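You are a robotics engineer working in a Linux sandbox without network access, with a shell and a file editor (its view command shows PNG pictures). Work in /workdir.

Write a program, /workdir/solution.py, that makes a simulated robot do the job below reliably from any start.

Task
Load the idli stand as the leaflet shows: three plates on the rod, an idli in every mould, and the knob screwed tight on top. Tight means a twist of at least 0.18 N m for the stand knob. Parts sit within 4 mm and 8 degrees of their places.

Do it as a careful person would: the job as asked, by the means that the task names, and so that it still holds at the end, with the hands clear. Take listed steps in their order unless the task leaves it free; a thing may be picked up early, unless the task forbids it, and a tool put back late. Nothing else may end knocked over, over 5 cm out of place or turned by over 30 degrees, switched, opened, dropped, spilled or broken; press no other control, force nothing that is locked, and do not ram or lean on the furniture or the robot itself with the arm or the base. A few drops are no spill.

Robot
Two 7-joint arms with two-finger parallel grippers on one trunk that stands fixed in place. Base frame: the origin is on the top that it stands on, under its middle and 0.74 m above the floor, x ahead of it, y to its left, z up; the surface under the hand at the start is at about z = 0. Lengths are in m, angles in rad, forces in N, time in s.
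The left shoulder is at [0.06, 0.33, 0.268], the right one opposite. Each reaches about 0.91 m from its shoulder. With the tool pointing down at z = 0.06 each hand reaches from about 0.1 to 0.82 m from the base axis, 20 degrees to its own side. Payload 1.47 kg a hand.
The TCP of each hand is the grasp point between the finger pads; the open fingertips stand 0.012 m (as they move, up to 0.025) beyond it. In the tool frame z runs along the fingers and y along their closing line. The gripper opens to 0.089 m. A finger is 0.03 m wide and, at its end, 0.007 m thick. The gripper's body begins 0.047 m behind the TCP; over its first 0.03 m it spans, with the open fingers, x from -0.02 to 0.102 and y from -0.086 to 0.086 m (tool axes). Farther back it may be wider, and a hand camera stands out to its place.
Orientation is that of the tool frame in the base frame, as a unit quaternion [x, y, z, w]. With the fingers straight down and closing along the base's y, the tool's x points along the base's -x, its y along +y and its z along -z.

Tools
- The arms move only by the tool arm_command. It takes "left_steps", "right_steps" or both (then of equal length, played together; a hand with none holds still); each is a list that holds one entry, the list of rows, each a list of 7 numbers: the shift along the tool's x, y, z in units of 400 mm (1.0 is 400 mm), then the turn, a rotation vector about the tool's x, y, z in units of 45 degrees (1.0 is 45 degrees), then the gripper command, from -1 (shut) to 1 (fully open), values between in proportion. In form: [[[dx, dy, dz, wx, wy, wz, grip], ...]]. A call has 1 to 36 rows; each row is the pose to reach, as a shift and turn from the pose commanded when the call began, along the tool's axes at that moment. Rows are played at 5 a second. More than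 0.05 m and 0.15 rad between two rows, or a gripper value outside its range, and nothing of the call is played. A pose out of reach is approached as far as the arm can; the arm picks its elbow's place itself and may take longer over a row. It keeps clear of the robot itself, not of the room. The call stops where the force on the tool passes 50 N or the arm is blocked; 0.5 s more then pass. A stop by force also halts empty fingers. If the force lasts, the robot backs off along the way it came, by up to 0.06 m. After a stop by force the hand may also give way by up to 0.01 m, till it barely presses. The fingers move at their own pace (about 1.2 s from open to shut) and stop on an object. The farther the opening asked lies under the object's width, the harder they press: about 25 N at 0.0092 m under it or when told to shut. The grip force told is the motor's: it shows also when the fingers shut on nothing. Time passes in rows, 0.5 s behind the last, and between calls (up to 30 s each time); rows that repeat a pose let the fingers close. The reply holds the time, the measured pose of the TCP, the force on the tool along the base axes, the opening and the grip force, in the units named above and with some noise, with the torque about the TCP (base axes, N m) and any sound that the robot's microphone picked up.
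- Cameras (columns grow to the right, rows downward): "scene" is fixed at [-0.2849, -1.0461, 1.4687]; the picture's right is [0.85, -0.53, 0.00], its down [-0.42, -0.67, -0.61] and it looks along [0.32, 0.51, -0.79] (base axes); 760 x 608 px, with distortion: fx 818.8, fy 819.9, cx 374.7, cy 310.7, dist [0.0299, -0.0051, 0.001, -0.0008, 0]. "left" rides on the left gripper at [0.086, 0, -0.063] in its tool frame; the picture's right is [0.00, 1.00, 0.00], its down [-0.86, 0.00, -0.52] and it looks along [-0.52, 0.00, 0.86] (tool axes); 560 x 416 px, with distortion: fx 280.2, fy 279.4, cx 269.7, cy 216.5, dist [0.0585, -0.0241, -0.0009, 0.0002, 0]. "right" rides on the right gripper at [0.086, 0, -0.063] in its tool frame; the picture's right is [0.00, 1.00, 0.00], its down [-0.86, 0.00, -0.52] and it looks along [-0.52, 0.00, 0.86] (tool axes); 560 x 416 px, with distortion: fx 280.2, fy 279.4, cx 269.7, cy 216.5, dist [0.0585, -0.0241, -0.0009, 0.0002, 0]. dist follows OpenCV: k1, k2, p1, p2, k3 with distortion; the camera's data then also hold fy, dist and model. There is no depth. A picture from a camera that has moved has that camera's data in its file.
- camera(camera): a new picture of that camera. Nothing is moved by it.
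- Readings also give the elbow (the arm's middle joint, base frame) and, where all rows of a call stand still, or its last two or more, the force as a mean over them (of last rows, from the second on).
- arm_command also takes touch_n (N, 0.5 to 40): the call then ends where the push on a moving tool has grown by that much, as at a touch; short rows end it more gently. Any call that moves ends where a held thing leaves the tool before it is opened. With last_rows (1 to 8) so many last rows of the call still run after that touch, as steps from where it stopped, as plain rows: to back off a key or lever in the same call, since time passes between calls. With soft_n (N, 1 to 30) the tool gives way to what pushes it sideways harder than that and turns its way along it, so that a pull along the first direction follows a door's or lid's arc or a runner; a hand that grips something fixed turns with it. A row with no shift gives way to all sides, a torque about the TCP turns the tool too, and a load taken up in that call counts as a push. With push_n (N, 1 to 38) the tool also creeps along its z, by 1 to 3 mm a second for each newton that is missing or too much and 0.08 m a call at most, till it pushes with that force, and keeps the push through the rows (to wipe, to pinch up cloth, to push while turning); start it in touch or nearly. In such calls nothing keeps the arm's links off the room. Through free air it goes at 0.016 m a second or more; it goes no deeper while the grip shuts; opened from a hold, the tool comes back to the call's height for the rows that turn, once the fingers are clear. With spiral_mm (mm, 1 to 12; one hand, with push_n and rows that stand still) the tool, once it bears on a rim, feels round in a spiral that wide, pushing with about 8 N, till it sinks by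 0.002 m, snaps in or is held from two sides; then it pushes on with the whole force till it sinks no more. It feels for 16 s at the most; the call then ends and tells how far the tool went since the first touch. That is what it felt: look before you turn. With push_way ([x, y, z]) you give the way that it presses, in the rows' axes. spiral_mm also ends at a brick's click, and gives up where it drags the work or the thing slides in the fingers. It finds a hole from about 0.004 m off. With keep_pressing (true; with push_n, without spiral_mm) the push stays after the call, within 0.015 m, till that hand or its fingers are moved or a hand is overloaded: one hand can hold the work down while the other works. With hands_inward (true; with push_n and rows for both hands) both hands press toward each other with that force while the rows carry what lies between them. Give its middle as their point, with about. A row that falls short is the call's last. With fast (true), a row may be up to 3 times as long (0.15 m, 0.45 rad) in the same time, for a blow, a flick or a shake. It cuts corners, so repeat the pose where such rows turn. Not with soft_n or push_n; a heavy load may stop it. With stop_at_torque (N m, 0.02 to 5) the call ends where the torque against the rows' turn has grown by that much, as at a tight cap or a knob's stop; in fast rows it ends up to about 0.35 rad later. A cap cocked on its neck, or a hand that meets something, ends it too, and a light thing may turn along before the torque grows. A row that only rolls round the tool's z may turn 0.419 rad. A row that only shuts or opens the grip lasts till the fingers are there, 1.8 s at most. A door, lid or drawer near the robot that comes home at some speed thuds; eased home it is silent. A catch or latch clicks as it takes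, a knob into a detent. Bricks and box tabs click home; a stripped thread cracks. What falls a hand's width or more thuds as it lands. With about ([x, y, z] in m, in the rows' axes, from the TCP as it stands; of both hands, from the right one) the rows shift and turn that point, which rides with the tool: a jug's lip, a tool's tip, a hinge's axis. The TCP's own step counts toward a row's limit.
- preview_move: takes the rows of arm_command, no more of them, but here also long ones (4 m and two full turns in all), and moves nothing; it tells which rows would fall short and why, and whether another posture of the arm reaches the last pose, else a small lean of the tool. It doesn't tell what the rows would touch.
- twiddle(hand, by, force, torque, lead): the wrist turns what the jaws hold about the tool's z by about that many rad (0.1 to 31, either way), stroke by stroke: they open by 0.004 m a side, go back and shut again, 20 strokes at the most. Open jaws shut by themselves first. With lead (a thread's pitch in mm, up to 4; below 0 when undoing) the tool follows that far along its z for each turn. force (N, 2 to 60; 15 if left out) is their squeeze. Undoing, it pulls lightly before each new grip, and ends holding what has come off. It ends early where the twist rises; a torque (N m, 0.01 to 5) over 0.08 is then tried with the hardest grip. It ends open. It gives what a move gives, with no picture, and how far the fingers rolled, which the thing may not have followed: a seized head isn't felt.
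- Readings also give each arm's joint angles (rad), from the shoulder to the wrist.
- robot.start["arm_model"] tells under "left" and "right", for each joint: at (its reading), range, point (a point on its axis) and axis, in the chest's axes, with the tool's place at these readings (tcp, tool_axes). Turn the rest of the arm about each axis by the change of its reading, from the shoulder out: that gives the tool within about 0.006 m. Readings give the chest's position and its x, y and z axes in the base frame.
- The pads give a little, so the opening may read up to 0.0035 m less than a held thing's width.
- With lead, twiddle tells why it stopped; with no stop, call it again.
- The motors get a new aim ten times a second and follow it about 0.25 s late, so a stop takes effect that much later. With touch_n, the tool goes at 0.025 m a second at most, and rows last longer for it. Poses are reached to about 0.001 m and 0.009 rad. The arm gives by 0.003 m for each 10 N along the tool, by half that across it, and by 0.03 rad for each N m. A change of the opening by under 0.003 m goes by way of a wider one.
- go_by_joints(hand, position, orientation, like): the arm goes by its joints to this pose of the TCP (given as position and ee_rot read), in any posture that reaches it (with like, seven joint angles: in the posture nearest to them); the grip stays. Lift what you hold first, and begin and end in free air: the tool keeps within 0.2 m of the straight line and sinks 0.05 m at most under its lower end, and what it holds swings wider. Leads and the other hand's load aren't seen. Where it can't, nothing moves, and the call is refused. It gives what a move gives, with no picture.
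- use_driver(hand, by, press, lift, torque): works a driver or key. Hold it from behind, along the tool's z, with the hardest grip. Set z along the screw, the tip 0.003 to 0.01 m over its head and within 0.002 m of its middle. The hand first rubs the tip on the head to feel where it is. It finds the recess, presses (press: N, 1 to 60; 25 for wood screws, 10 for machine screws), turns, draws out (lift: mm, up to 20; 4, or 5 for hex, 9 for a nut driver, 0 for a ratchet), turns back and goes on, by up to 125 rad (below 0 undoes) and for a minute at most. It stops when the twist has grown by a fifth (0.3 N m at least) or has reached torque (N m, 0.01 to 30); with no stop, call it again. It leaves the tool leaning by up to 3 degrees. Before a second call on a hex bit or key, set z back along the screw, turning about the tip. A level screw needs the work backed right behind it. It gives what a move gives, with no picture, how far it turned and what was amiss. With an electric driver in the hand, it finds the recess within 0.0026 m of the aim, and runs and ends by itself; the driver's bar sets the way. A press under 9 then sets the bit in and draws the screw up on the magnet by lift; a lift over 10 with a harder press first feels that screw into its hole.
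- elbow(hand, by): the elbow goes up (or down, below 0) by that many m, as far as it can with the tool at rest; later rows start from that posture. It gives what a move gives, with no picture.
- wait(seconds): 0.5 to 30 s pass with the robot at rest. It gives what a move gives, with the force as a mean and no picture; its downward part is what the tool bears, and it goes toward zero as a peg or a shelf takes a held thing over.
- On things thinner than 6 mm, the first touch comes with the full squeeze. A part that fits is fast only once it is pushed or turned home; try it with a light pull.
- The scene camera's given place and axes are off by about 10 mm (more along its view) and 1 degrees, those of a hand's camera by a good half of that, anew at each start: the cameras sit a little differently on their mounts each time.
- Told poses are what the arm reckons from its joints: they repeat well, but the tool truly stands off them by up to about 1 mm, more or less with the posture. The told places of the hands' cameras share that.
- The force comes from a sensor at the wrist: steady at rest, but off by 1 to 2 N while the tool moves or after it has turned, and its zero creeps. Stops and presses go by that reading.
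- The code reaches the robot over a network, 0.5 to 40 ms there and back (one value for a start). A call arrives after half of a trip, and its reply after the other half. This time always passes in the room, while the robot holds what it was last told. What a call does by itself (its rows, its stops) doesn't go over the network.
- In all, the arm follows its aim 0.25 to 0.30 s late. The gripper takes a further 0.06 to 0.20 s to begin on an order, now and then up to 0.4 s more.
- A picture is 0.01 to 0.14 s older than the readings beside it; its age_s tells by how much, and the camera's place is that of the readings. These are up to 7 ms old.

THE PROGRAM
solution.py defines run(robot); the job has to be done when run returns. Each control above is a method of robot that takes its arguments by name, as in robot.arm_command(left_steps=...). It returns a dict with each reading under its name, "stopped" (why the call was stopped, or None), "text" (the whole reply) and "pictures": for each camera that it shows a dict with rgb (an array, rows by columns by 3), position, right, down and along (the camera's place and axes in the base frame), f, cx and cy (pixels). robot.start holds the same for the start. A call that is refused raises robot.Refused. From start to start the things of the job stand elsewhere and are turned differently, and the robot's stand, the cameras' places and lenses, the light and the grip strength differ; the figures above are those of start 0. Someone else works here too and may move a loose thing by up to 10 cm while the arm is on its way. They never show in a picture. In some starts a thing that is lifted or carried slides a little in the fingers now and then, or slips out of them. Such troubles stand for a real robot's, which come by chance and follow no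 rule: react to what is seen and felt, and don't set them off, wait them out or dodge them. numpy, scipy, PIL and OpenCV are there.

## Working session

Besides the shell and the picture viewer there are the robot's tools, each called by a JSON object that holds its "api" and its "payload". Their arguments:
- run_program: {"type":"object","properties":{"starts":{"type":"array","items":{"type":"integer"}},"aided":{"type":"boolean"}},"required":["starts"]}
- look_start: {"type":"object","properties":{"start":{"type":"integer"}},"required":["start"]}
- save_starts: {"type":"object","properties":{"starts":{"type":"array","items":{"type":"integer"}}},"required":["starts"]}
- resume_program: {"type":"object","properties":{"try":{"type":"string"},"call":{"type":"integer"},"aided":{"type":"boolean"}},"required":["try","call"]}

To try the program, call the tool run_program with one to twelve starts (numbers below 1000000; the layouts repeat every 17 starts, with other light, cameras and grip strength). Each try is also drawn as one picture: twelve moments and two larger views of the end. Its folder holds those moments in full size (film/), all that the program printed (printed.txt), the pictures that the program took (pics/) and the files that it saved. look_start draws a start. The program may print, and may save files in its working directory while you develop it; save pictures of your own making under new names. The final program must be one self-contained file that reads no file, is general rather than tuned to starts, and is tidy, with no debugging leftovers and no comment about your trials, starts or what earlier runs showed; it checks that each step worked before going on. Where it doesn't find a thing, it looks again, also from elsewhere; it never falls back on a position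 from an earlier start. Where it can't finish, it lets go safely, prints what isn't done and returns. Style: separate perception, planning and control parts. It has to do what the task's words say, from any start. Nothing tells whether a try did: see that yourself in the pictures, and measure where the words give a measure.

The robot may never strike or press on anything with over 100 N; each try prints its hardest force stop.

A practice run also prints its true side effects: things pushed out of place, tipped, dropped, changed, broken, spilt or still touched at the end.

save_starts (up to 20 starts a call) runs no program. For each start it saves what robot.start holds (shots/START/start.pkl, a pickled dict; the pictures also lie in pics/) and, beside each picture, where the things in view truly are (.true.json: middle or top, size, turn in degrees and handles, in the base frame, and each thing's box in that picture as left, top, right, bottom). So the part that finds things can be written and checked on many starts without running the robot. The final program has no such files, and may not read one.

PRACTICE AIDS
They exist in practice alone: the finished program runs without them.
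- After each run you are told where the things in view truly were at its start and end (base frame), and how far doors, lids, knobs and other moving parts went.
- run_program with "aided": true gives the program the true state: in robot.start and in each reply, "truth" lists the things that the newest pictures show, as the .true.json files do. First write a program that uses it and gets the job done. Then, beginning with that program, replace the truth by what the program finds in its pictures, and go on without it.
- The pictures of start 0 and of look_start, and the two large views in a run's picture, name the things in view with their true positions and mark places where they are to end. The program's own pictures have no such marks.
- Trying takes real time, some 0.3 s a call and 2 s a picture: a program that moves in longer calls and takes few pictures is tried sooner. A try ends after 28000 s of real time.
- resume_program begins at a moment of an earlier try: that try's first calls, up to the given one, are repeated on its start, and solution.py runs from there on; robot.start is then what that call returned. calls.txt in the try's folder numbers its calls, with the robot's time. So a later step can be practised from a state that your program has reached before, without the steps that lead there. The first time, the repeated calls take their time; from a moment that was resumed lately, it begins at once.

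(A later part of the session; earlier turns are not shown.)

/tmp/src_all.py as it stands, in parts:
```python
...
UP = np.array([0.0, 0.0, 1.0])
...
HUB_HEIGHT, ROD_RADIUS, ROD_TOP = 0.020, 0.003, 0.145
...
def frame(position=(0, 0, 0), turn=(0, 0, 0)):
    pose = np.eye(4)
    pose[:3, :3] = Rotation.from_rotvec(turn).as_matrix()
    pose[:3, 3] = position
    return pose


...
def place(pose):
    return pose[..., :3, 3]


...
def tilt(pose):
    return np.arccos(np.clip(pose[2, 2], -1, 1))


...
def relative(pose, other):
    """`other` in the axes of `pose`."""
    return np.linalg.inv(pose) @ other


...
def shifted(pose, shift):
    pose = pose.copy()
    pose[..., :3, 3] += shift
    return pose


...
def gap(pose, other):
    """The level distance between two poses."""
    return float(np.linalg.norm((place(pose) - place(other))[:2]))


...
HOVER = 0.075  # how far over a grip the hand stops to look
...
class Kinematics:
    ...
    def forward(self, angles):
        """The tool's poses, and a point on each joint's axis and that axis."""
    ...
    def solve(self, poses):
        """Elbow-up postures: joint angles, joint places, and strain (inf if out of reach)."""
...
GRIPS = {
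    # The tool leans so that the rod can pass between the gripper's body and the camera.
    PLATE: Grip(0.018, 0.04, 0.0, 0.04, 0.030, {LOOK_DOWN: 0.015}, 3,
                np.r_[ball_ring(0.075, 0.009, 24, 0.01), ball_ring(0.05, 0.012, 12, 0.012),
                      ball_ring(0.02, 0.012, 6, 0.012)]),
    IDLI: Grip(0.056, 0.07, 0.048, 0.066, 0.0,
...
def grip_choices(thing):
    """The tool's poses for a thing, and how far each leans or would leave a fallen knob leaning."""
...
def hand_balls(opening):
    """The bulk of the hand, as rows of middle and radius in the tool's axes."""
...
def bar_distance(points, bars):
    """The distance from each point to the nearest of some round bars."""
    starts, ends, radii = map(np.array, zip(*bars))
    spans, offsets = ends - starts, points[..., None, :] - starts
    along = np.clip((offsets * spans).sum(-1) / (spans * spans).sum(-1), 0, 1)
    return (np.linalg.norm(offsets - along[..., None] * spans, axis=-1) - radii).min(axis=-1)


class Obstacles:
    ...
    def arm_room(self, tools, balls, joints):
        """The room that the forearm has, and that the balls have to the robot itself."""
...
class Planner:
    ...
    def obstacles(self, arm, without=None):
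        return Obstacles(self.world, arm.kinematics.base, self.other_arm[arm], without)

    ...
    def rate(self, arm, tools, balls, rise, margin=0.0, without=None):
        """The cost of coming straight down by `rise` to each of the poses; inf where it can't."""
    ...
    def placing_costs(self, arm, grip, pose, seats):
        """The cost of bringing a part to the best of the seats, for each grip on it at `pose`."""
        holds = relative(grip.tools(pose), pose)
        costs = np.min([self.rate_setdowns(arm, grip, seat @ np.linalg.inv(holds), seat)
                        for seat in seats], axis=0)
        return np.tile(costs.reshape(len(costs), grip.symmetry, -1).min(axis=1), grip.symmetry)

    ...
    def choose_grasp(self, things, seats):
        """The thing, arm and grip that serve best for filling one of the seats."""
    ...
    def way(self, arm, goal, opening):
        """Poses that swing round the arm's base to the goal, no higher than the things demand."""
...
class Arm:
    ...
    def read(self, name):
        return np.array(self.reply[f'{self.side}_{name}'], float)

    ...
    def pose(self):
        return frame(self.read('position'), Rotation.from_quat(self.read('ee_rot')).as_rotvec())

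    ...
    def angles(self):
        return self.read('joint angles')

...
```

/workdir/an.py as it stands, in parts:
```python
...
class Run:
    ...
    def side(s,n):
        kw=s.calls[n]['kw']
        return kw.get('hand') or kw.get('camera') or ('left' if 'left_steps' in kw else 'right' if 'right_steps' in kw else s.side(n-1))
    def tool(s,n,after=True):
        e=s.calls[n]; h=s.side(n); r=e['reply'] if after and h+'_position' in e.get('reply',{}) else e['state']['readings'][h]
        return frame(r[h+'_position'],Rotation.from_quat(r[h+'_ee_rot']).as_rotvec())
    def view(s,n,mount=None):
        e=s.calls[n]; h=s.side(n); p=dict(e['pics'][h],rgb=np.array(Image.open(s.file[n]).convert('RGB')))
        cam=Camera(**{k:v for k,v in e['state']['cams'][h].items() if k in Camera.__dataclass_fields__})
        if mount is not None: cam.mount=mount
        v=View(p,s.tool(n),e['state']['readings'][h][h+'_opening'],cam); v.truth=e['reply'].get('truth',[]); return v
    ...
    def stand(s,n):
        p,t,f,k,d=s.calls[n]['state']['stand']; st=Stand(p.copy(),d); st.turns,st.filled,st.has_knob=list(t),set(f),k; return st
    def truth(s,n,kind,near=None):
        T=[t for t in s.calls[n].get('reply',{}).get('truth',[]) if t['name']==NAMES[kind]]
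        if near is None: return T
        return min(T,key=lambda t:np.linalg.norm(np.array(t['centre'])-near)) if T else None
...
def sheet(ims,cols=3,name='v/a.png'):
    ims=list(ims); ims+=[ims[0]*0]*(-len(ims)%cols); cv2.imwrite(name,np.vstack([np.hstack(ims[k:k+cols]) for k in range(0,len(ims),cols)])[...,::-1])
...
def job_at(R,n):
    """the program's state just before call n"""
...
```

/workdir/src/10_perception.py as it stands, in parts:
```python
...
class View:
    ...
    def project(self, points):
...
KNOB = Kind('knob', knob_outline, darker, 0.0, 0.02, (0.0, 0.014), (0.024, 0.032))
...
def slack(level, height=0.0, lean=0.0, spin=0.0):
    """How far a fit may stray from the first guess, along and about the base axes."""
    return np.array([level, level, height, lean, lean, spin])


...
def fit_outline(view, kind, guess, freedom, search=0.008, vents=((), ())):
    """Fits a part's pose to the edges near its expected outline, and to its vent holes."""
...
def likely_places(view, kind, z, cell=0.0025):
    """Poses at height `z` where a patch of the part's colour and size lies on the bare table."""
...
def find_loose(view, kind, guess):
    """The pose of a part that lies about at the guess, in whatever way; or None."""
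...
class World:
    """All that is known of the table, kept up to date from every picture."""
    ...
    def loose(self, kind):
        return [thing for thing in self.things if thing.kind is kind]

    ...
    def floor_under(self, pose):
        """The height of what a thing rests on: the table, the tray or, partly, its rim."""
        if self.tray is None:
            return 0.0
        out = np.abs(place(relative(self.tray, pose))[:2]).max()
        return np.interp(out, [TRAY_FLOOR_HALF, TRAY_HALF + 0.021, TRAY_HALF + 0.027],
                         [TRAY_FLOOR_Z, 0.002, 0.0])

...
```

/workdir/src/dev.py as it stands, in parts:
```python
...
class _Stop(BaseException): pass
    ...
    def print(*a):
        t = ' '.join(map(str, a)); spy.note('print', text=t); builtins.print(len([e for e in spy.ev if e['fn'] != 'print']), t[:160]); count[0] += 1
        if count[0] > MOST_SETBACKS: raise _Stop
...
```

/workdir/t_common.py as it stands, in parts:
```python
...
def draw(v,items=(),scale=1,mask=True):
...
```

{"api": "run_program", "payload": {"starts": [138,150,139,140,141,142,143,144], "aided": true}}

```text
start 138: the program ran to its end; ended at 873 s after 439 calls; force stops 0; side effects: none; picture: runs/025_start138/film.png
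truly, at the start (base frame, m): idli stand foot middle [0.18, 0.037, 0.072], turned 144.0 degrees; idli plate middle [0.248, 0.24, 0.019], turned -81.0 degrees; frozen idli middle [0.126, -0.2, 0.013], turned -70.0 degrees; frozen idli middle [0.186, -0.328, 0.015], turned 49.0 degrees; frozen idli middle [0.217, -0.418, 0.013], turned -165.0 degrees; idli plate middle [0.556, 0.323, 0.019], turned -147.0 degrees; frozen idli middle [0.381, -0.012, 0.013], turned -44.0 degrees; frozen idli middle [0.267, -0.214, 0.017], turned -90.0 degrees; frozen idli middle [0.33, -0.293, 0.017], turned -87.0 degrees; frozen idli middle [0.434, -0.431, 0.013], turned -22.0 degrees; frozen idli middle [0.404, -0.211, 0.017], turned -87.0 degrees; frozen idli middle [0.408, -0.289, 0.017], turned -87.0 degrees; stand knob middle [0.393, 0.084, 0.015], turned 7.0 degrees; idli stand leaflet middle [0.616, -0.101, 0.133], turned -89.0 degrees; steel tray middle [0.327, -0.215, 0.005], turned -87.0 degrees
truly, at the end (base frame, m): idli stand foot middle [0.18, 0.038, 0.072], turned 141.0 degrees; idli plate middle [0.18, 0.038, 0.077], turned -159.0 degrees; frozen idli middle [0.209, 0.076, 0.112], turned -59.0 degrees; frozen idli middle [0.196, -0.006, 0.112], turned 121.0 degrees; frozen idli middle [0.151, 0.002, 0.074], turned -78.0 degrees; idli plate middle [0.18, 0.038, 0.039], turned 141.0 degrees; frozen idli middle [0.227, 0.031, 0.074], turned -29.0 degrees; idli plate middle [0.18, 0.038, 0.115], turned 21.0 degrees; frozen idli middle [0.196, -0.006, 0.036], turned 110.0 degrees; frozen idli middle [0.133, 0.046, 0.112], turned -30.0 degrees; stand knob middle [0.18, 0.038, 0.149], turned -35.0 degrees; star die middle [0.268, 0.99, 0.026], turned -90.0 degrees
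166 idli 1 of plate 2: the fingers did not shut on the idli
435 The knob has taken 0.25 N m.
435 The stand is loaded and its knob is tight.

start 150: the program ran to its end; ended at 763 s after 394 calls; force stops 0; side effects: none; picture: runs/025_start150/film.png
truly, at the start (base frame, m): idli stand foot middle [0.233, -0.054, 0.072], turned 94.0 degrees; idli plate middle [0.202, 0.131, 0.019], turned -83.0 degrees; frozen idli middle [0.13, -0.182, 0.013], turned 137.0 degrees; frozen idli middle [0.081, -0.516, 0.013], turned -102.0 degrees; frozen idli middle [0.448, -0.514, 0.013], turned -167.0 degrees; idli plate middle [0.511, 0.121, 0.019], turned -48.0 degrees; frozen idli middle [0.379, -0.054, 0.013], turned -168.0 degrees; frozen idli middle [0.333, -0.329, 0.017], turned -85.0 degrees; frozen idli middle [0.34, -0.406, 0.017], turned -85.0 degrees; idli plate middle [0.392, 0.394, 0.019], turned 138.0 degrees; frozen idli middle [0.016, -0.197, 0.013], turned -15.0 degrees; frozen idli middle [0.408, -0.176, 0.015], turned 83.0 degrees; frozen idli middle [0.261, -0.509, 0.013], turned 92.0 degrees; steel tray middle [0.333, -0.329, 0.005], turned -85.0 degrees; idli stand leaflet middle [0.612, -0.268, 0.133], turned -90.0 degrees
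truly, at the end (base frame, m): idli stand foot middle [0.234, -0.051, 0.072], turned 92.0 degrees; idli plate middle [0.234, -0.052, 0.077], turned -88.0 degrees; frozen idli middle [0.209, -0.011, 0.112], turned 78.0 degrees; idli plate middle [0.235, -0.052, 0.039], turned -28.0 degrees; frozen idli middle [0.21, -0.011, 0.036], turned -172.0 degrees; idli plate middle [0.234, -0.051, 0.115], turned 92.0 degrees; frozen idli middle [0.282, -0.049, 0.112], turned -48.0 degrees; frozen idli middle [0.211, -0.094, 0.112], turned 80.0 degrees; frozen idli middle [0.187, -0.052, 0.074], turned -170.0 degrees; stand knob middle [0.234, -0.051, 0.149], turned 171.0 degrees
391 The knob has taken 0.27 N m.
391 The stand is loaded and its knob is tight.

start 139: the program ran to its end; ended at 760 s after 384 calls; force stops 0; side effects: none; picture: runs/025_start139/film.png
truly, at the start (base frame, m): idli stand foot middle [0.336, 0.055, 0.072], turned 29.0 degrees; idli plate middle [0.281, 0.284, 0.019], turned -83.0 degrees; frozen idli middle [0.161, 0.142, 0.013], turned -171.0 degrees; frozen idli middle [0.382, -0.394, 0.013], turned 119.0 degrees; frozen idli middle [0.269, -0.249, 0.017], turned -30.0 degrees; idli plate middle [0.526, 0.289, 0.019], turned -38.0 degrees; frozen idli middle [0.273, -0.096, 0.017], turned -137.0 degrees; frozen idli middle [0.421, -0.231, 0.017], turned 45.0 degrees; frozen idli middle [0.518, -0.353, 0.013], turned -43.0 degrees; frozen idli middle [0.435, -0.09, 0.017], turned 15.0 degrees; frozen idli middle [0.518, -0.212, 0.014], turned -89.0 degrees; frozen idli middle [0.263, -0.397, 0.013], turned 176.0 degrees; stand knob middle [0.512, 0.047, 0.015], turned -7.0 degrees; steel tray middle [0.37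, -0.184, 0.005], turned -89.0 degrees; idli stand leaflet middle [0.662, -0.05, 0.133], turned -90.0 degrees
truly, at the end (base frame, m): idli stand foot middle [0.338, 0.055, 0.072], turned 26.0 degrees; idli plate middle [0.338, 0.055, 0.077], turned -154.0 degrees; frozen idli middle [0.357, 0.013, 0.036], turned -39.0 degrees; frozen idli middle [0.292, 0.059, 0.036], turned 131.0 degrees; frozen idli middle [0.312, 0.015, 0.074], turned -19.0 degrees; idli plate middle [0.338, 0.056, 0.039], turned -94.0 degrees; frozen idli middle [0.386, 0.052, 0.074], turned 14.0 degrees; idli plate middle [0.338, 0.055, 0.115], turned -95.0 degrees; frozen idli middle [0.29, 0.059, 0.112], turned 26.0 degrees; frozen idli middle [0.359, 0.011, 0.112], turned -3.0 degrees; frozen idli middle [0.365, 0.095, 0.112], turned -113.0 degrees; stand knob middle [0.338, 0.055, 0.149], turned -37.0 degrees
382 The knob has taken 0.30 N m.
382 The stand is loaded and its knob is tight.

start 140: the program ran to its end; ended at 829 s after 417 calls; force stops 0; side effects: none; picture: runs/025_start140/film.png
truly, at the start (base frame, m): idli stand foot middle [0.245, 0.203, 0.072], turned 160.0 degrees; idli plate middle [0.245, 0.426, 0.019], turned -84.0 degrees; frozen idli middle [0.418, 0.267, 0.013], turned -67.0 degrees; frozen idli middle [0.132, -0.117, 0.013], turned 102.0 degrees; idli plate middle [0.594, 0.436, 0.019], turned -83.0 degrees; frozen idli middle [0.495, 0.121, 0.013], turned -31.0 degrees; frozen idli middle [0.206, -0.25, 0.013], turned -168.0 degrees; idli plate middle [0.387, 0.652, 0.019], turned 68.0 degrees; frozen idli middle [0.088, 0.083, 0.013], turned -129.0 degrees; frozen idli middle [0.493, -0.248, 0.013], turned 101.0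 degrees; frozen idli middle [0.446, -0.168, 0.017], turned -90.0 degrees; stand knob middle [0.382, 0.356, 0.015], turned 0.0 degrees; idli stand leaflet middle [0.662, 0.044, 0.133], turned -88.0 degrees; steel tray middle [0.368, -0.09, 0.005], turned -90.0 degrees
truly, at the end (base frame, m): idli stand foot middle [0.245, 0.202, 0.072], turned 153.0 degrees; idli plate middle [0.245, 0.203, 0.077], turned -147.0 degrees; frozen idli middle [0.266, 0.244, 0.036], turned -104.0 degrees; idli plate middle [0.245, 0.202, 0.115], turned -88.0 degrees; frozen idli middle [0.197, 0.2, 0.036], turned 170.0 degrees; frozen idli middle [0.198, 0.199, 0.112], turned 155.0 degrees; frozen idli middle [0.22, 0.242, 0.074], turned 119.0 degrees; idli plate middle [0.245, 0.202, 0.039], turned 153.0 degrees; frozen idli middle [0.271, 0.162, 0.112], turned -168.0 degrees; frozen idli middle [0.27, 0.163, 0.036], turned -85.0 degrees; frozen idli middle [0.267, 0.244, 0.112], turned 38.0 degrees; stand knob middle [0.245, 0.202, 0.149], turned -86.0 degrees
111 idli 2 of plate 1: the right arm finds no clear way
416 The knob has taken 0.25 N m.
416 The stand is loaded and its knob is tight.

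start 141: the program ran to its end; ended at 790 s after 392 calls; force stops 0; side effects: none; picture: runs/025_start141/film.png
truly, at the start (base frame, m): idli stand foot middle [0.318, -0.02, 0.072], turned -90.0 degrees; idli plate middle [0.239, 0.22, 0.019], turned -113.0 degrees; frozen idli middle [0.271, -0.201, 0.017], turned 47.0 degrees; frozen idli middle [0.422, -0.503, 0.013], turned -166.0 degrees; frozen idli middle [0.522, -0.461, 0.013], turned 67.0 degrees; idli plate middle [0.525, 0.184, 0.019], turned -42.0 degrees; frozen idli middle [0.45, -0.008, 0.013], turned 101.0 degrees; frozen idli middle [0.266, -0.501, 0.013], turned -168.0 degrees; frozen idli middle [0.329, -0.362, 0.017], turned 25.0 degrees; idli plate middle [0.406, 0.477, 0.019], turned 89.0 degrees; frozen idli middle [0.446, -0.212, 0.017], turned -90.0 degrees; frozen idli middle [0.424, -0.294, 0.017], turned -76.0 degrees; frozen idli middle [0.459, -0.099, 0.013], turned -52.0 degrees; stand knob middle [0.161, -0.139, 0.015], turned 178.0 degrees; steel tray middle [0.368, -0.29, 0.005], turned -90.0 degrees; idli stand leaflet middle [0.66, -0.162, 0.133], turned -93.0 degrees
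truly, at the end (base frame, m): idli stand foot middle [0.32, -0.019, 0.072], turned -92.0 degrees; idli plate middle [0.32, -0.018, 0.077], turned -150.0 degrees; frozen idli middle [0.345, 0.022, 0.112], turned 44.0 degrees; frozen idli middle [0.273, -0.017, 0.036], turned -138.0 degrees; frozen idli middle [0.297, -0.058, 0.074], turned 124.0 degrees; idli plate middle [0.32, -0.018, 0.115], turned -91.0 degrees; frozen idli middle [0.343, -0.06, 0.112], turned -81.0 degrees; idli plate middle [0.32, -0.019, 0.039], turned 28.0 degrees; frozen idli middle [0.272, -0.018, 0.112], turned -106.0 degrees; stand knob middle [0.32, -0.019, 0.149], turned 165.0 degrees; star die middle [0.318, 0.94, 0.026], turned -90.0 degrees; parts holder middle [0.358, 0.94, 0.02], turned -90.0 degrees
390 The knob has taken 0.30 N m.
390 The stand is loaded and its knob is tight.
392 clearing the hands: the left arm fell short of its pose

start 142: the program ran to its end; ended at 836 s after 413 calls; force stops 0; side effects: none; picture: runs/025_start142/film.png
truly, at the start (base frame, m): idli stand foot middle [0.223, -0.008, 0.072], turned 9.0 degrees; idli plate middle [0.291, 0.179, 0.019], turned -88.0 degrees; frozen idli middle [0.337, -0.136, 0.013], turned -92.0 degrees; frozen idli middle [0.181, -0.399, 0.013], turned 162.0 degrees; frozen idli middle [0.342, -0.453, 0.013], turned 61.0 degrees; idli plate middle [0.526, 0.18, 0.019], turned -68.0 degrees; frozen idli middle [0.368, -0.212, 0.017], turned -90.0 degrees; frozen idli middle [0.368, -0.32, 0.017], turned -13.0 degrees; frozen idli middle [0.42, -0.027, 0.013], turned 145.0 degrees; idli plate middle [0.37, 0.484, 0.019], turned -90.0 degrees; frozen idli middle [0.446, -0.212, 0.017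], turned -90.0 degrees; frozen idli middle [0.47, -0.293, 0.017], turned 44.0 degrees; frozen idli middle [0.162, -0.216, 0.013], turned 147.0 degrees; stand knob middle [0.486, -0.105, 0.015], turned -26.0 degrees; steel tray middle [0.368, -0.29, 0.005], turned -90.0 degrees; idli stand leaflet middle [0.673, -0.182, 0.133], turned -90.0 degrees
truly, at the end (base frame, m): idli stand foot middle [0.224, -0.007, 0.072], turned 5.0 degrees; idli plate middle [0.224, -0.006, 0.115], turned -114.0 degrees; frozen idli middle [0.263, 0.022, 0.112], turned -112.0 degrees; idli plate middle [0.224, -0.006, 0.039], turned -115.0 degrees; frozen idli middle [0.22, 0.042, 0.074], turned 43.0 degrees; idli plate middle [0.224, -0.006, 0.077], turned -175.0 degrees; frozen idli middle [0.182, 0.013, 0.112], turned -94.0 degrees; frozen idli middle [0.229, -0.053, 0.112], turned 173.0 degrees; stand knob middle [0.224, -0.007, 0.149], turned -37.0 degrees
45 plate 1: the fingers did not shut on the plate
410 The knob has taken 0.25 N m.
410 The stand is loaded and its knob is tight.

start 143: the program ran to its end; ended at 180 s after 89 calls; force stops 0; side effects: idli plate2 is still touched; picture: runs/025_start143/film.png
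truly, at the start (base frame, m): idli stand foot middle [0.255, -0.259, 0.072], turned 15.0 degrees; idli plate middle [0.197, -0.043, 0.019], turned 58.0 degrees; frozen idli middle [0.099, -0.531, 0.013], turned -162.0 degrees; frozen idli middle [0.298, -0.707, 0.013], turned -83.0 degrees; frozen idli middle [0.291, -0.427, 0.017], turned -70.0 degrees; idli plate middle [0.448, -0.018, 0.019], turned -38.0 degrees; frozen idli middle [0.452, -0.21, 0.013], turned -57.0 degrees; frozen idli middle [0.191, -0.401, 0.013], turned 148.0 degrees; frozen idli middle [0.43, -0.413, 0.017], turned 159.0 degrees; idli plate middle [0.541, 0.221, 0.019], turned 76.0 degrees; frozen idli middle [0.514, -0.399, 0.015], turned 88.0 degrees; frozen idli middle [0.446, -0.49, 0.017], turned -90.0 degrees; frozen idli middle [0.485, -0.678, 0.013], turned -57.0 degrees; stand knob middle [0.5, -0.309, 0.015], turned 68.0 degrees; idli stand leaflet middle [0.669, -0.352, 0.133], turned -89.0 degrees
truly, at the end (base frame, m): idli stand foot middle [0.255, -0.259, 0.072], turned 15.0 degrees; idli plate middle [0.197, -0.043, 0.019], turned 58.0 degrees; frozen idli middle [0.099, -0.531, 0.013], turned -162.0 degrees; frozen idli middle [0.298, -0.707, 0.013], turned -83.0 degrees; frozen idli middle [0.291, -0.427, 0.017], turned -70.0 degrees; idli plate middle [0.448, -0.018, 0.019], turned -38.0 degrees; frozen idli middle [0.452, -0.21, 0.013], turned -57.0 degrees; frozen idli middle [0.191, -0.401, 0.013], turned 148.0 degrees; frozen idli middle [0.43, -0.413, 0.017], turned 159.0 degrees; idli plate middle [0.255, -0.26, 0.039], turned 10.0 degrees; frozen idli middle [0.514, -0.399, 0.015], turned 88.0 degrees; frozen idli middle [0.446, -0.49, 0.017], turned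 -90.0 degrees; frozen idli middle [0.485, -0.678, 0.013], turned -57.0 degrees; stand knob middle [0.5, -0.309, 0.015], turned 68.0 degrees; steel tray middle [0.368, -0.49, 0.005], turned -90.0 degrees; idli stand leaflet middle [0.669, -0.352, 0.133], turned -89.0 degrees
46 plate 1: the plate has slipped out of the left hand
89 Not done: plate 1, idli 1 of plate 1, idli 2 of plate 1, idli 3 of plate 1, plate 2, idli 1 of plate 2, idli 2 of plate 2, idli 3 of plate 2, plate 3, idli 1 of
Traceback (most recent call last):
  File "solution.py", line 2163, in run
    spy.job.run()
    ~~~~~~~~~~~^^
  File "solution.py", line 1666, in run
    self.attempt(*steps[0])
    ~~~~~~~~~~~~^^^^^^^^^^^
  File "solution.py", line 1681, in attempt
    return step()
  File "solution.py", line 1912, in add_plate
    self.seat_plate(self.take(self.planner.choose_grasp([plate], [shelf()])), shelf())
                    ~~~~~~~~~^^^^^^^^^^^^^^^^^^^^^^^^^^^^^^^^^^^^^^^^^^^^^^^
  File "solution.py", line 1878, in take
    self.world.things.remove(thing)
    ~~~~~~~~~~~~~~~~~~~~~~~~^^^^^^^
ValueError: list.remove(x): x not in list

start 144: the program ran to its end; ended at 600 s after 314 calls; force stops 0; side effects: none; picture: runs/025_start144/film.png
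truly, at the start (base frame, m): idli stand foot middle [0.346, -0.044, 0.072], turned 1.0 degrees; idli plate middle [0.226, 0.202, 0.019], turned -175.0 degrees; frozen idli middle [0.116, -0.091, 0.013], turned -9.0 degrees; frozen idli middle [0.458, -0.211, 0.017], turned 51.0 degrees; frozen idli middle [0.171, -0.464, 0.013], turned -20.0 degrees; idli plate middle [0.477, 0.206, 0.019], turned 78.0 degrees; frozen idli middle [0.371, -0.296, 0.017], turned -174.0 degrees; frozen idli middle [0.144, -0.207, 0.013], turned -78.0 degrees; frozen idli middle [0.258, -0.481, 0.013], turned 80.0 degrees; idli plate middle [0.328, 0.434, 0.019], turned 82.0 degrees; frozen idli middle [0.209, -0.11, 0.013], turned -53.0 degrees; frozen idli middle [0.491, 0.005, 0.013], turned -5.0 degrees; frozen idli middle [0.47, -0.377, 0.017], turned 151.0 degrees; stand knob middle [0.226, -0.014, 0.015], turned -124.0 degrees; steel tray middle [0.368, -0.29, 0.005], turned -90.0 degrees; idli stand leaflet middle [0.655, -0.16, 0.133], turned -94.0 degrees
truly, at the end (base frame, m): idli stand foot middle [0.346, -0.043, 0.072], turned 1.0 degrees; idli plate middle [0.346, -0.042, 0.077], turned -180.0 degrees; frozen idli middle [0.305, -0.019, 0.112], turned 95.0 degrees; frozen idli middle [0.347, -0.089, 0.112], turned 87.0 degrees; idli plate middle [0.346, -0.043, 0.115], turned 121.0 degrees; frozen idli middle [0.386, -0.019, 0.112], turned -93.0 degrees; idli plate middle [0.346, -0.043, 0.039], turned 0.0 degrees; frozen idli middle [0.305, -0.066, 0.074], turned -38.0 degrees; stand knob middle [0.226, -0.014, 0.015], turned -124.0 degrees; steel tray middle [0.368, -0.29, 0.005], turned -90.0 degrees
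300 putting the knob on: the right arm fell short of its pose
302 putting the knob on: the right arm fell short of its pose
304 putting the knob on: the right arm fell short of its pose
306 putting the knob on: the right arm fell short of its pose
308 putting the knob on: the right arm fell short of its pose
310 putting the knob on: the right arm fell short of its pose
310 Not done: putting the knob on, tightening the knob.
312 clearing the hands: the right arm fell short of its pose
314 clearing the hands: the right arm fell short of its pose
```

```bash
cd /workdir && python3 an.py 025_start144 292 304 j; python3 - <<'E'
import sys; sys.path.insert(0,'/workdir')
from an import *
R=Run('025_start144'); print(R.calls[299]['reply']['text'][:900]); print(R.calls[301]['reply']['text'][:600])
E
python3 an.py 025_start141 388 392 j; python3 an.py 025_start140 104 114 j
```

```text
292 R release/set_fingers t573 p304.5,-18.4,130.1 h135/-1 o66.4 F0,-0,0 Mz-0.01 q0.72,-0.10,0.18,2.46,0.04,0.78,-1.49
293 R seat_idli/rise_to t574 p304.8,-19.4,194.7 h135/-1 o66.4 F0,0,-0 Mz0.01 q0.72,-0.21,0.18,2.37,0.06,0.98,-1.50
294 R inspect/travel t577 p310.3,-77.9,232.0 h45/-26 o88.8 F0,-0,0 Mz0.00 q0.46,-0.77,0.34,2.80,0.40,0.66,-0.29
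295 R seat_idli/inspect PIC
296 R look_before/travel t581 p222.0,-10.6,110.3 h-45/-20 o55.9 F-0,-0,0 Mz0.00 q-0.25,-0.80,1.48,2.46,0.56,1.00,1.56
297 R travel/raise_elbow t583 p221.9,-11.1,110.2 h-45/-20 o55.9 F0,0,0 Mz-0.01 q0.08,-0.17,1.18,2.48,-0.21,0.89,2.17
298 R look/look_at_load PIC
299 R take/travel t586 p217.0,3.7,130.7 h-67/-47 o55.9 F0,0,-0 Mz-0.02 q0.53,0.56,0.99,1.95,-0.69,1.75,3.00
300 R travel/_check_arrival t587 p217.1,3.7,130.7 h-67/-46 o55.9 F0,0,0 Mz-0.01 q0.53,0.56,0.99,1.95,-0.69,1.75,3.00
   >> putting the knob on: the right arm fell short of its pose
301 R empty_hand/rise_to t588 p217.2,3.7,131.6 h-67/-46 o55.9 F0,0,0 Mz-0.01 q0.53,0.56,0.99,1.95,-0.69,1.75,3.00
302 R rise_to/_check_arrival t589 p217.2,3.6,131.5 h-67/-46 o55.9 F0,0,0 Mz-0.01 q0.53,0.56,0.99,1.95,-0.69,1.75,3.00
   >> putting the knob on: the right arm fell short of its pose
303 R empty_hand/rise_to t590 p217.2,3.6,131.5 h-67/-46 o55.9 F0,0,0 Mz-0.02 q0.53,0.56,0.99,1.95,-0.69,1.75,3.00
304 R rise_to/_check_arrival t590 p217.2,3.6,131.5 h-67/-46 o55.9 F0,-0,0 Mz0.00 q0.53,0.56,0.99,1.95,-0.69,1.75,3.00
   >> putting the knob on: the right arm fell short of its pose
time_s: 585.9
left_position: [0.2828, 0.7198, 0.3808]
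left_ee_rot: [0.866, 0.5, 0.023, -0.013]
left_contact_force: [-1.6, -0.1, 1.0]
left_moment: [0.03, -0.21, 0.04]
left_opening: 0.0888
left_gripper_force: 0.1
left_joint angles: [-0.604, -0.143, -0.407, 1.758, -0.058, 1.463, 0.045]
left_elbow: [0.053, 0.3501, 0.5648]
right_position: [0.217, 0.0037, 0.1307]
right_ee_rot: [0.768, -0.504, 0.329, 0.219]
right_contact_force: [0.2, 0.0, -0.2]
right_moment: [0.0, 0.01, -0.02]
right_opening: 0.0559
right_gripper_force: 0.0
right_joint angles: [0.534, 0.557, 0.991, 1.948, -0.695, 1.752, 3.0]
right_elbow: [0.192, -0.201, 0.502]
right hand out of reach, approached as far as the arm can: row 7 (row 7: the arm would meet the other arm; short by 0.028 m and 0.052 rad)
right joints allow a turn about the tool's z of: [0.175, -0.698]
chest position: [0.0001, 0.0, 0.268]
chest axes: [[1.0, 0.0, 0.0], [0
time_s: 587.7
left_position: [0.2829, 0.7198, 0.3808]
left_ee_rot: [0.866, 0.5, 0.023, -0.013]
left_contact_force: [-1.7, 0.1, 1.1]
left_moment: [0.0, -0.21, 0.04]
left_opening: 0.0888
left_gripper_force: 0.0
left_joint angles: [-0.604, -0.143, -0.407, 1.758, -0.058, 1.463, 0.045]
left_elbow: [0.053, 0.3501, 0.5648]
right_position: [0.2172, 0.0037, 0.1316]
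right_ee_rot: [0.768, -0.504, 0.328, 0.218]
right_contact_force: [0.1, 0.0, 0.1]
right_moment: [0.01, 0.01, -0.01]
right_opening: 0.0559
right_gripper_force: 0.1
right_joint angles: [0.534, 0.555, 0.993, 1.948, -0.695, 1.754, 2.998]
right_el
388 L holding_knob/set_fingers t781 p318.8,-18.3,168.7 h48/0 o44.5 F0,-0,0 Mz-0.01 q0.39,-0.06,0.53,2.28,0.04,0.91,1.74
389 L screw_knob/set_fingers t782 p318.8,-18.3,168.7 h48/0 o56.6 F-0,0,0 Mz-0.01 q0.39,-0.06,0.53,2.28,0.04,0.91,1.74
390 L screw_knob/rise_to t783 p318.3,-18.6,224.7 h48/0 o56.6 F-0,-0,0 Mz-0.01 q0.39,-0.13,0.52,2.18,0.08,1.07,1.71
   >> The knob has taken 0.30 N m.
   >> The stand is loaded and its knob is tight.
391 L park/travel t789 p286.3,719.2,385.0 h60/-3 o56.6 F0,-0,0 Mz-0.01 q-0.47,-0.15,-0.52,1.75,-0.08,1.47,0.07
392 L travel/_check_arrival t790 p286.6,719.0,384.9 h60/-3 o56.6 F0,-0,0 Mz-0.01 q-0.47,-0.15,-0.52,1.75,-0.08,1.47,0.07
   >> clearing the hands: the left arm fell short of its pose
104 R travel/raise_elbow t210 p281.7,167.2,155.6 h135/-26 o88.8 F1,0,-0 Mz0.05 q0.36,0.34,0.70,2.00,0.31,0.79,-1.54
105 R seat_idli/inspect PIC
106 R look_before/travel t214 p89.8,85.9,102.7 h60/12 o70.0 F0,-0,0 Mz0.02 q0.68,0.20,0.80,2.23,-0.07,0.96,0.48
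107 R look/look_at_load PIC
108 R take/travel t216 p88.3,86.2,102.6 h60/12 o70.0 F-0,-0,-0 Mz0.02 q0.68,0.20,0.80,2.23,-0.07,0.95,0.49
109 R take/lower t220 p88.6,86.9,27.7 h60/12 o70.0 F0,0,-0 Mz0.00 q0.77,0.40,0.69,2.26,-0.25,0.77,0.61
110 R take/set_fingers t222 p88.7,86.9,27.8 h60/12 o55.2 F0,-0,0 Mz0.00 q0.77,0.40,0.69,2.26,-0.25,0.77,0.61
111 R fetch/take t224 p88.6,86.5,68.3 h60/12 o55.2 F0,0,-1 Mz0.02 q0.72,0.29,0.76,2.25,-0.15,0.87,0.54
   >> idli 2 of plate 1: the right arm finds no clear way
112 R empty_hand/rise_to t227 p88.2,86.9,100.5 h60/12 o55.2 F0,0,-1 Mz-0.02 q0.69,0.21,0.79,2.23,-0.07,0.95,0.49
113 R put_back/travel t229 p89.7,86.5,102.1 h60/12 o55.2 F0,0,-0 Mz0.00 q0.69,0.20,0.79,2.23,-0.07,0.95,0.49
114 R look/look_at_load PIC
```

```bash
cd /workdir && python3 an.py 025_start143 39 48; python3 an.py 025_start143 62 89
```

```text
39 L travel/raise_elbow t78 p339.1,616.5,400.6 h46/-17 o88.7 F-1,1,-4 Mz-0.08
40 L look/look_at_load PIC
41 L look_before/travel t85 p542.2,226.9,117.9 h-105/-31 o40.0 F-0,1,-3 Mz0.04
42 L look/look_at_load PIC
43 L take/travel t86 p542.7,228.3,117.8 h-105/-31 o40.0 F-0,1,-3 Mz0.04
44 L take/lower t90 p543.0,228.2,42.6 h-105/-31 o40.0 F-0,-0,0 Mz0.00
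45 L take/set_fingers t92 p542.9,228.2,42.6 h-105/-31 o17.3 F0,-0,0 Mz0.00
46 L fetch/take t94 p543.4,228.1,83.7 h-105/-31 o0.0 F-0,-0,0 Mz0.01 STOP stopped in row 7 (left hand): the held thing left the tool; the commanded pose is now the measured one
   >> plate 1: the plate has slipped out of the left hand
47 L empty_hand/set_fingers t95 p543.4,228.1,83.7 h-105/-31 o40.0 F-0,0,0 Mz0.00
48 L empty_hand/rise_to t96 p542.9,228.0,100.3 h-105/-31 o40.0 F0,-0,0 Mz-0.02
62 R park/travel t127 p284.5,-720.4,380.7 h-60/-3 o88.7 F0,1,0 Mz-0.04
63 L inspect/travel t134 p254.4,-211.0,186.1 h-90/-26 o88.7 F-0,0,-0 Mz0.02
64 L recover/inspect PIC
65 L look_before/travel t138 p545.4,226.0,115.4 h-120/-31 o40.5 F-0,-0,1 Mz-0.01
66 L look/look_at_load PIC
67 L take/travel t140 p544.7,227.1,118.7 h-120/-31 o40.5 F0,-0,1 Mz-0.02
68 L take/lower t144 p545.5,227.2,42.4 h-120/-31 o40.5 F0,0,0 Mz0.00
69 L take/set_fingers t145 p545.4,227.2,42.3 h-120/-31 o18.0 F-0,0,0 Mz0.00
70 L fetch/take t147 p544.9,227.3,83.3 h-120/-31 o18.0 F0,0,-1 Mz-0.01
71 L thread_plate/look_at_load PIC
72 L thread_plate/travel t151 p371.9,-68.2,226.9 h-140/-31 o18.0 F0,-0,0 Mz-0.02
73 L look/look_at_load PIC
74 L thread_plate/travel t154 p263.3,-258.5,206.4 h180/-31 o18.0 F1,-0,1 Mz-0.02
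75 L thread_plate/look_at_load PIC
76 L feel_for_rod/settle t155 p263.5,-257.9,192.3 h180/-31 o18.0 F1,-1,2 Mz-0.07
77 L feel_for_rod/settle t156 p263.1,-257.9,191.4 h180/-31 o18.0 F1,-1,1 Mz-0.04
78 L feel_for_rod/settle t156 p262.7,-258.6,190.8 h180/-31 o18.0 F1,-1,1 Mz-0.05
79 L feel_for_rod/lower t160 p262.3,-258.6,161.9 h180/-31 o18.0 F0,0,-1 Mz0.01
80 L seat_plate/lower t165 p262.0,-258.0,69.0 h180/-31 o18.0 F0,0,-1 Mz0.01
81 L seat_plate/look_at_load PIC
82 L seat_plate/lower t167 p262.0,-258.5,63.1 h180/-31 o17.5 F-0,0,0 Mz0.00 STOP touch
83 L release/set_fingers t169 p262.0,-258.5,63.1 h180/-31 o40.5 F-0,-0,0 Mz-0.01
84 L seat_plate/rise_to t170 p262.6,-258.6,195.4 h180/-31 o40.5 F-0,-0,-0 Mz-0.03
85 L inspect/travel t172 p305.3,-245.1,135.7 h-165/-26 o88.7 F-0,0,-1 Mz0.00
86 L seat_plate/inspect PIC
87 L take/travel t175 p262.0,-259.1,137.5 h180/-31 o40.5 F0,-0,-0 Mz-0.01
88 L take/lower t178 p262.0,-259.0,62.6 h180/-31 o40.5 F0,0,0 Mz0.00
89 L take/set_fingers t180 p262.0,-259.0,62.7 h180/-31 o17.5 F0,0,0 Mz0.01
   >> Not done: plate 1, idli 1 of plate 1, idli 2 of plate 1, idli 3 of plate 1, plate 2, idli 1 of plate 2, idli 2 of plate 2, idli 3 of plate 2, plate 3,
```

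```bash
cd /workdir && cat > /tmp/a.py <<'E'
from an import *
R=Run('025_start144'); j=job_at(R,301); a=j.arms[1]; o=j.planner.obstacles(a); T=a.pose[None]
q,jo,c=a.kinematics.solve(T); real=a.kinematics.forward(a.angles[None])[1]
print(q,c,o.arm_room(T,hand_balls(.056),jo)*1e3, (bar_distance(real[0],o.other_arm)+.068)*1e3, place(relative(a.pose,frame(real[0,5]))),real[0,5])
j=job_at(R,299); a=j.arms[1]; K=j.world.loose(KNOB); seats=[frame(place(j.stand.pose)+UP*ROD_TOP)]
g=j.planner.choose_grasp(K,seats); print(g.arm.side,np.degrees(np.arctan2(g.tool[0,1],-g.tool[1,1])),g.tool[2,0])
for arm in j.arms:
  tools,lean=grip_choices(K[0]); print(arm.side); print(np.minimum(j.planner.rate(arm,tools,hand_balls(.056),HOVER,without=K[0]),99).round(0)); print(j.planner.placing_costs(arm,GRIPS[KNOB],K[0].pose,seats)[:,0])
w=j.planner.way(a,shifted(g.tool,UP*HOVER),.056); _,jo,s=a.kinematics.solve(w); print(len(w),w[:,2,0],s,o.arm_room(w,hand_balls(.056),jo)*1e3)
E
python3 -c "import sys; sys.path.insert(0,'.'); exec(open('/tmp/a.py').read())"
```

```text
[[ 1.36  0.33  0.04  1.99 -0.42  1.55  2.73]] [0.43] [18.33] [656.06 656.06 571.21 524.06 228.33 228.33 254.01] [ 0.08  0.01 -0.25] [0.16 0.12 0.36]
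right -68.49117955646203 0.7512804051402927
left
[99. 99. 99. 99. 99. 99.  1.  0. 99. 99. 99. 99. 99. 99. 99. 15. 67. 99. 99. 99. 99.  5.  1. 99.]
[0. 0. 0.]
right
[ 1.  7. 99. 99. 99. 99.  4.  3. 99. 99. 99. 99. 99. 99. 99.  3.  1.  1. 99. 99. 99.  8.  4. 99.]
[0.   0.   0.01]
7 [0.35 0.44 0.53 0.61 0.68 0.75 0.75] [0.2  0.24 0.28 0.32 0.39 0.47 0.52] [111.78  88.96  66.78  45.95  28.32  12.57  13.21]
```

```bash
cd /workdir && cat > /tmp/a.py <<'E'
from an import *
ims=[]
for d in sorted(glob.glob('runs/02[0345]_*')):
  R=Run(os.path.basename(d)); o=[]
  for n in R.cams:
    e=R.calls[n]; T=R.truth(n,'knob')
    if e['state']['loads'] or not T or not e['state']['cams'][R.side(n)]['calibrated'] or 'fetch' not in e['stack'] or not({'add_knob','drop_knob'}&set(e['stack'])): continue
    c=np.array(T[0]['centre']); v=R.view(n); dist=np.linalg.norm(c-place(v.pose))
    if dist>.25 or T[0]['tilt']>5: continue
    w=World(); w.tray=e['state']['tray']; G=[g for g in likely_places(v,KNOB,0) if gap(g,frame(c))<.03]
    for g in G:
      g=shifted(g,UP*w.floor_under(g)); f=fit_outline(v,KNOB,g,slack(.02)); p=find_loose(v,KNOB,g)
      o.append(f"{n} g{gap(g,frame(c))*1e3:.0f} m{f.match:.2f}"+(' None' if p is None else f" t{np.degrees(tilt(p)):.0f}"))
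      if p is None or tilt(p)>.1:
        im=draw(v,[(KNOB,f.pose if p is None else p)],4); u=v.project(c)*4; im=cv2.getRectSubPix(im,(400,400),tuple(map(float,u))); ims.append((255*(im/255)**.6).astype(np.uint8))
  print(d[5:],' | '.join(o))
sheet(ims)
E
python3 -c "import sys; sys.path.insert(0,'.'); exec(open('/tmp/a.py').read())"
```

```text
020_start116 299 g3 m0.95 t0
020_start122 381 g4 m0.98 t0
020_start126 333 g2 m0.86 t0
020_start130 305 g3 m1.00 t0
020_start131 325 g3 m0.89 t0
020_start132 317 g5 m0.95 t0
020_start133 413 g3 m0.97 t0
020_start134 308 g2 m0.89 t0
023_start0 120 g3 m0.97 t0
023_start10 117 g4 m0.88 t0 | 160 g3 m0.97 t0
023_start3 119 g3 m0.95 t0
023_start8 116 g4 m0.89 t0
024_start0 88 g3 m0.98 t0 | 127 g4 m0.98 t0 | 184 g5 m0.94 t0
024_start3 125 g4 m0.98 t0 | 168 g1 m0.95 t0 | 221 g4 m0.95 t0 | 275 g4 m0.92 t0
024_start5 98 g3 m0.95 t0
024_start8 84 g5 m0.89 t0 | 138 g3 m0.94 t0
025_start138 340 g3 m0.95 t0
025_start139 292 g3 m0.88 t0
025_start140 324 g4 m1.00 t0
025_start141 302 g3 m0.92 t0
025_start142 316 g5 m1.00 t0
025_start143 
025_start144 298 g2 m0.75 t76
025_start150 298 g3 m0.98 t0
```

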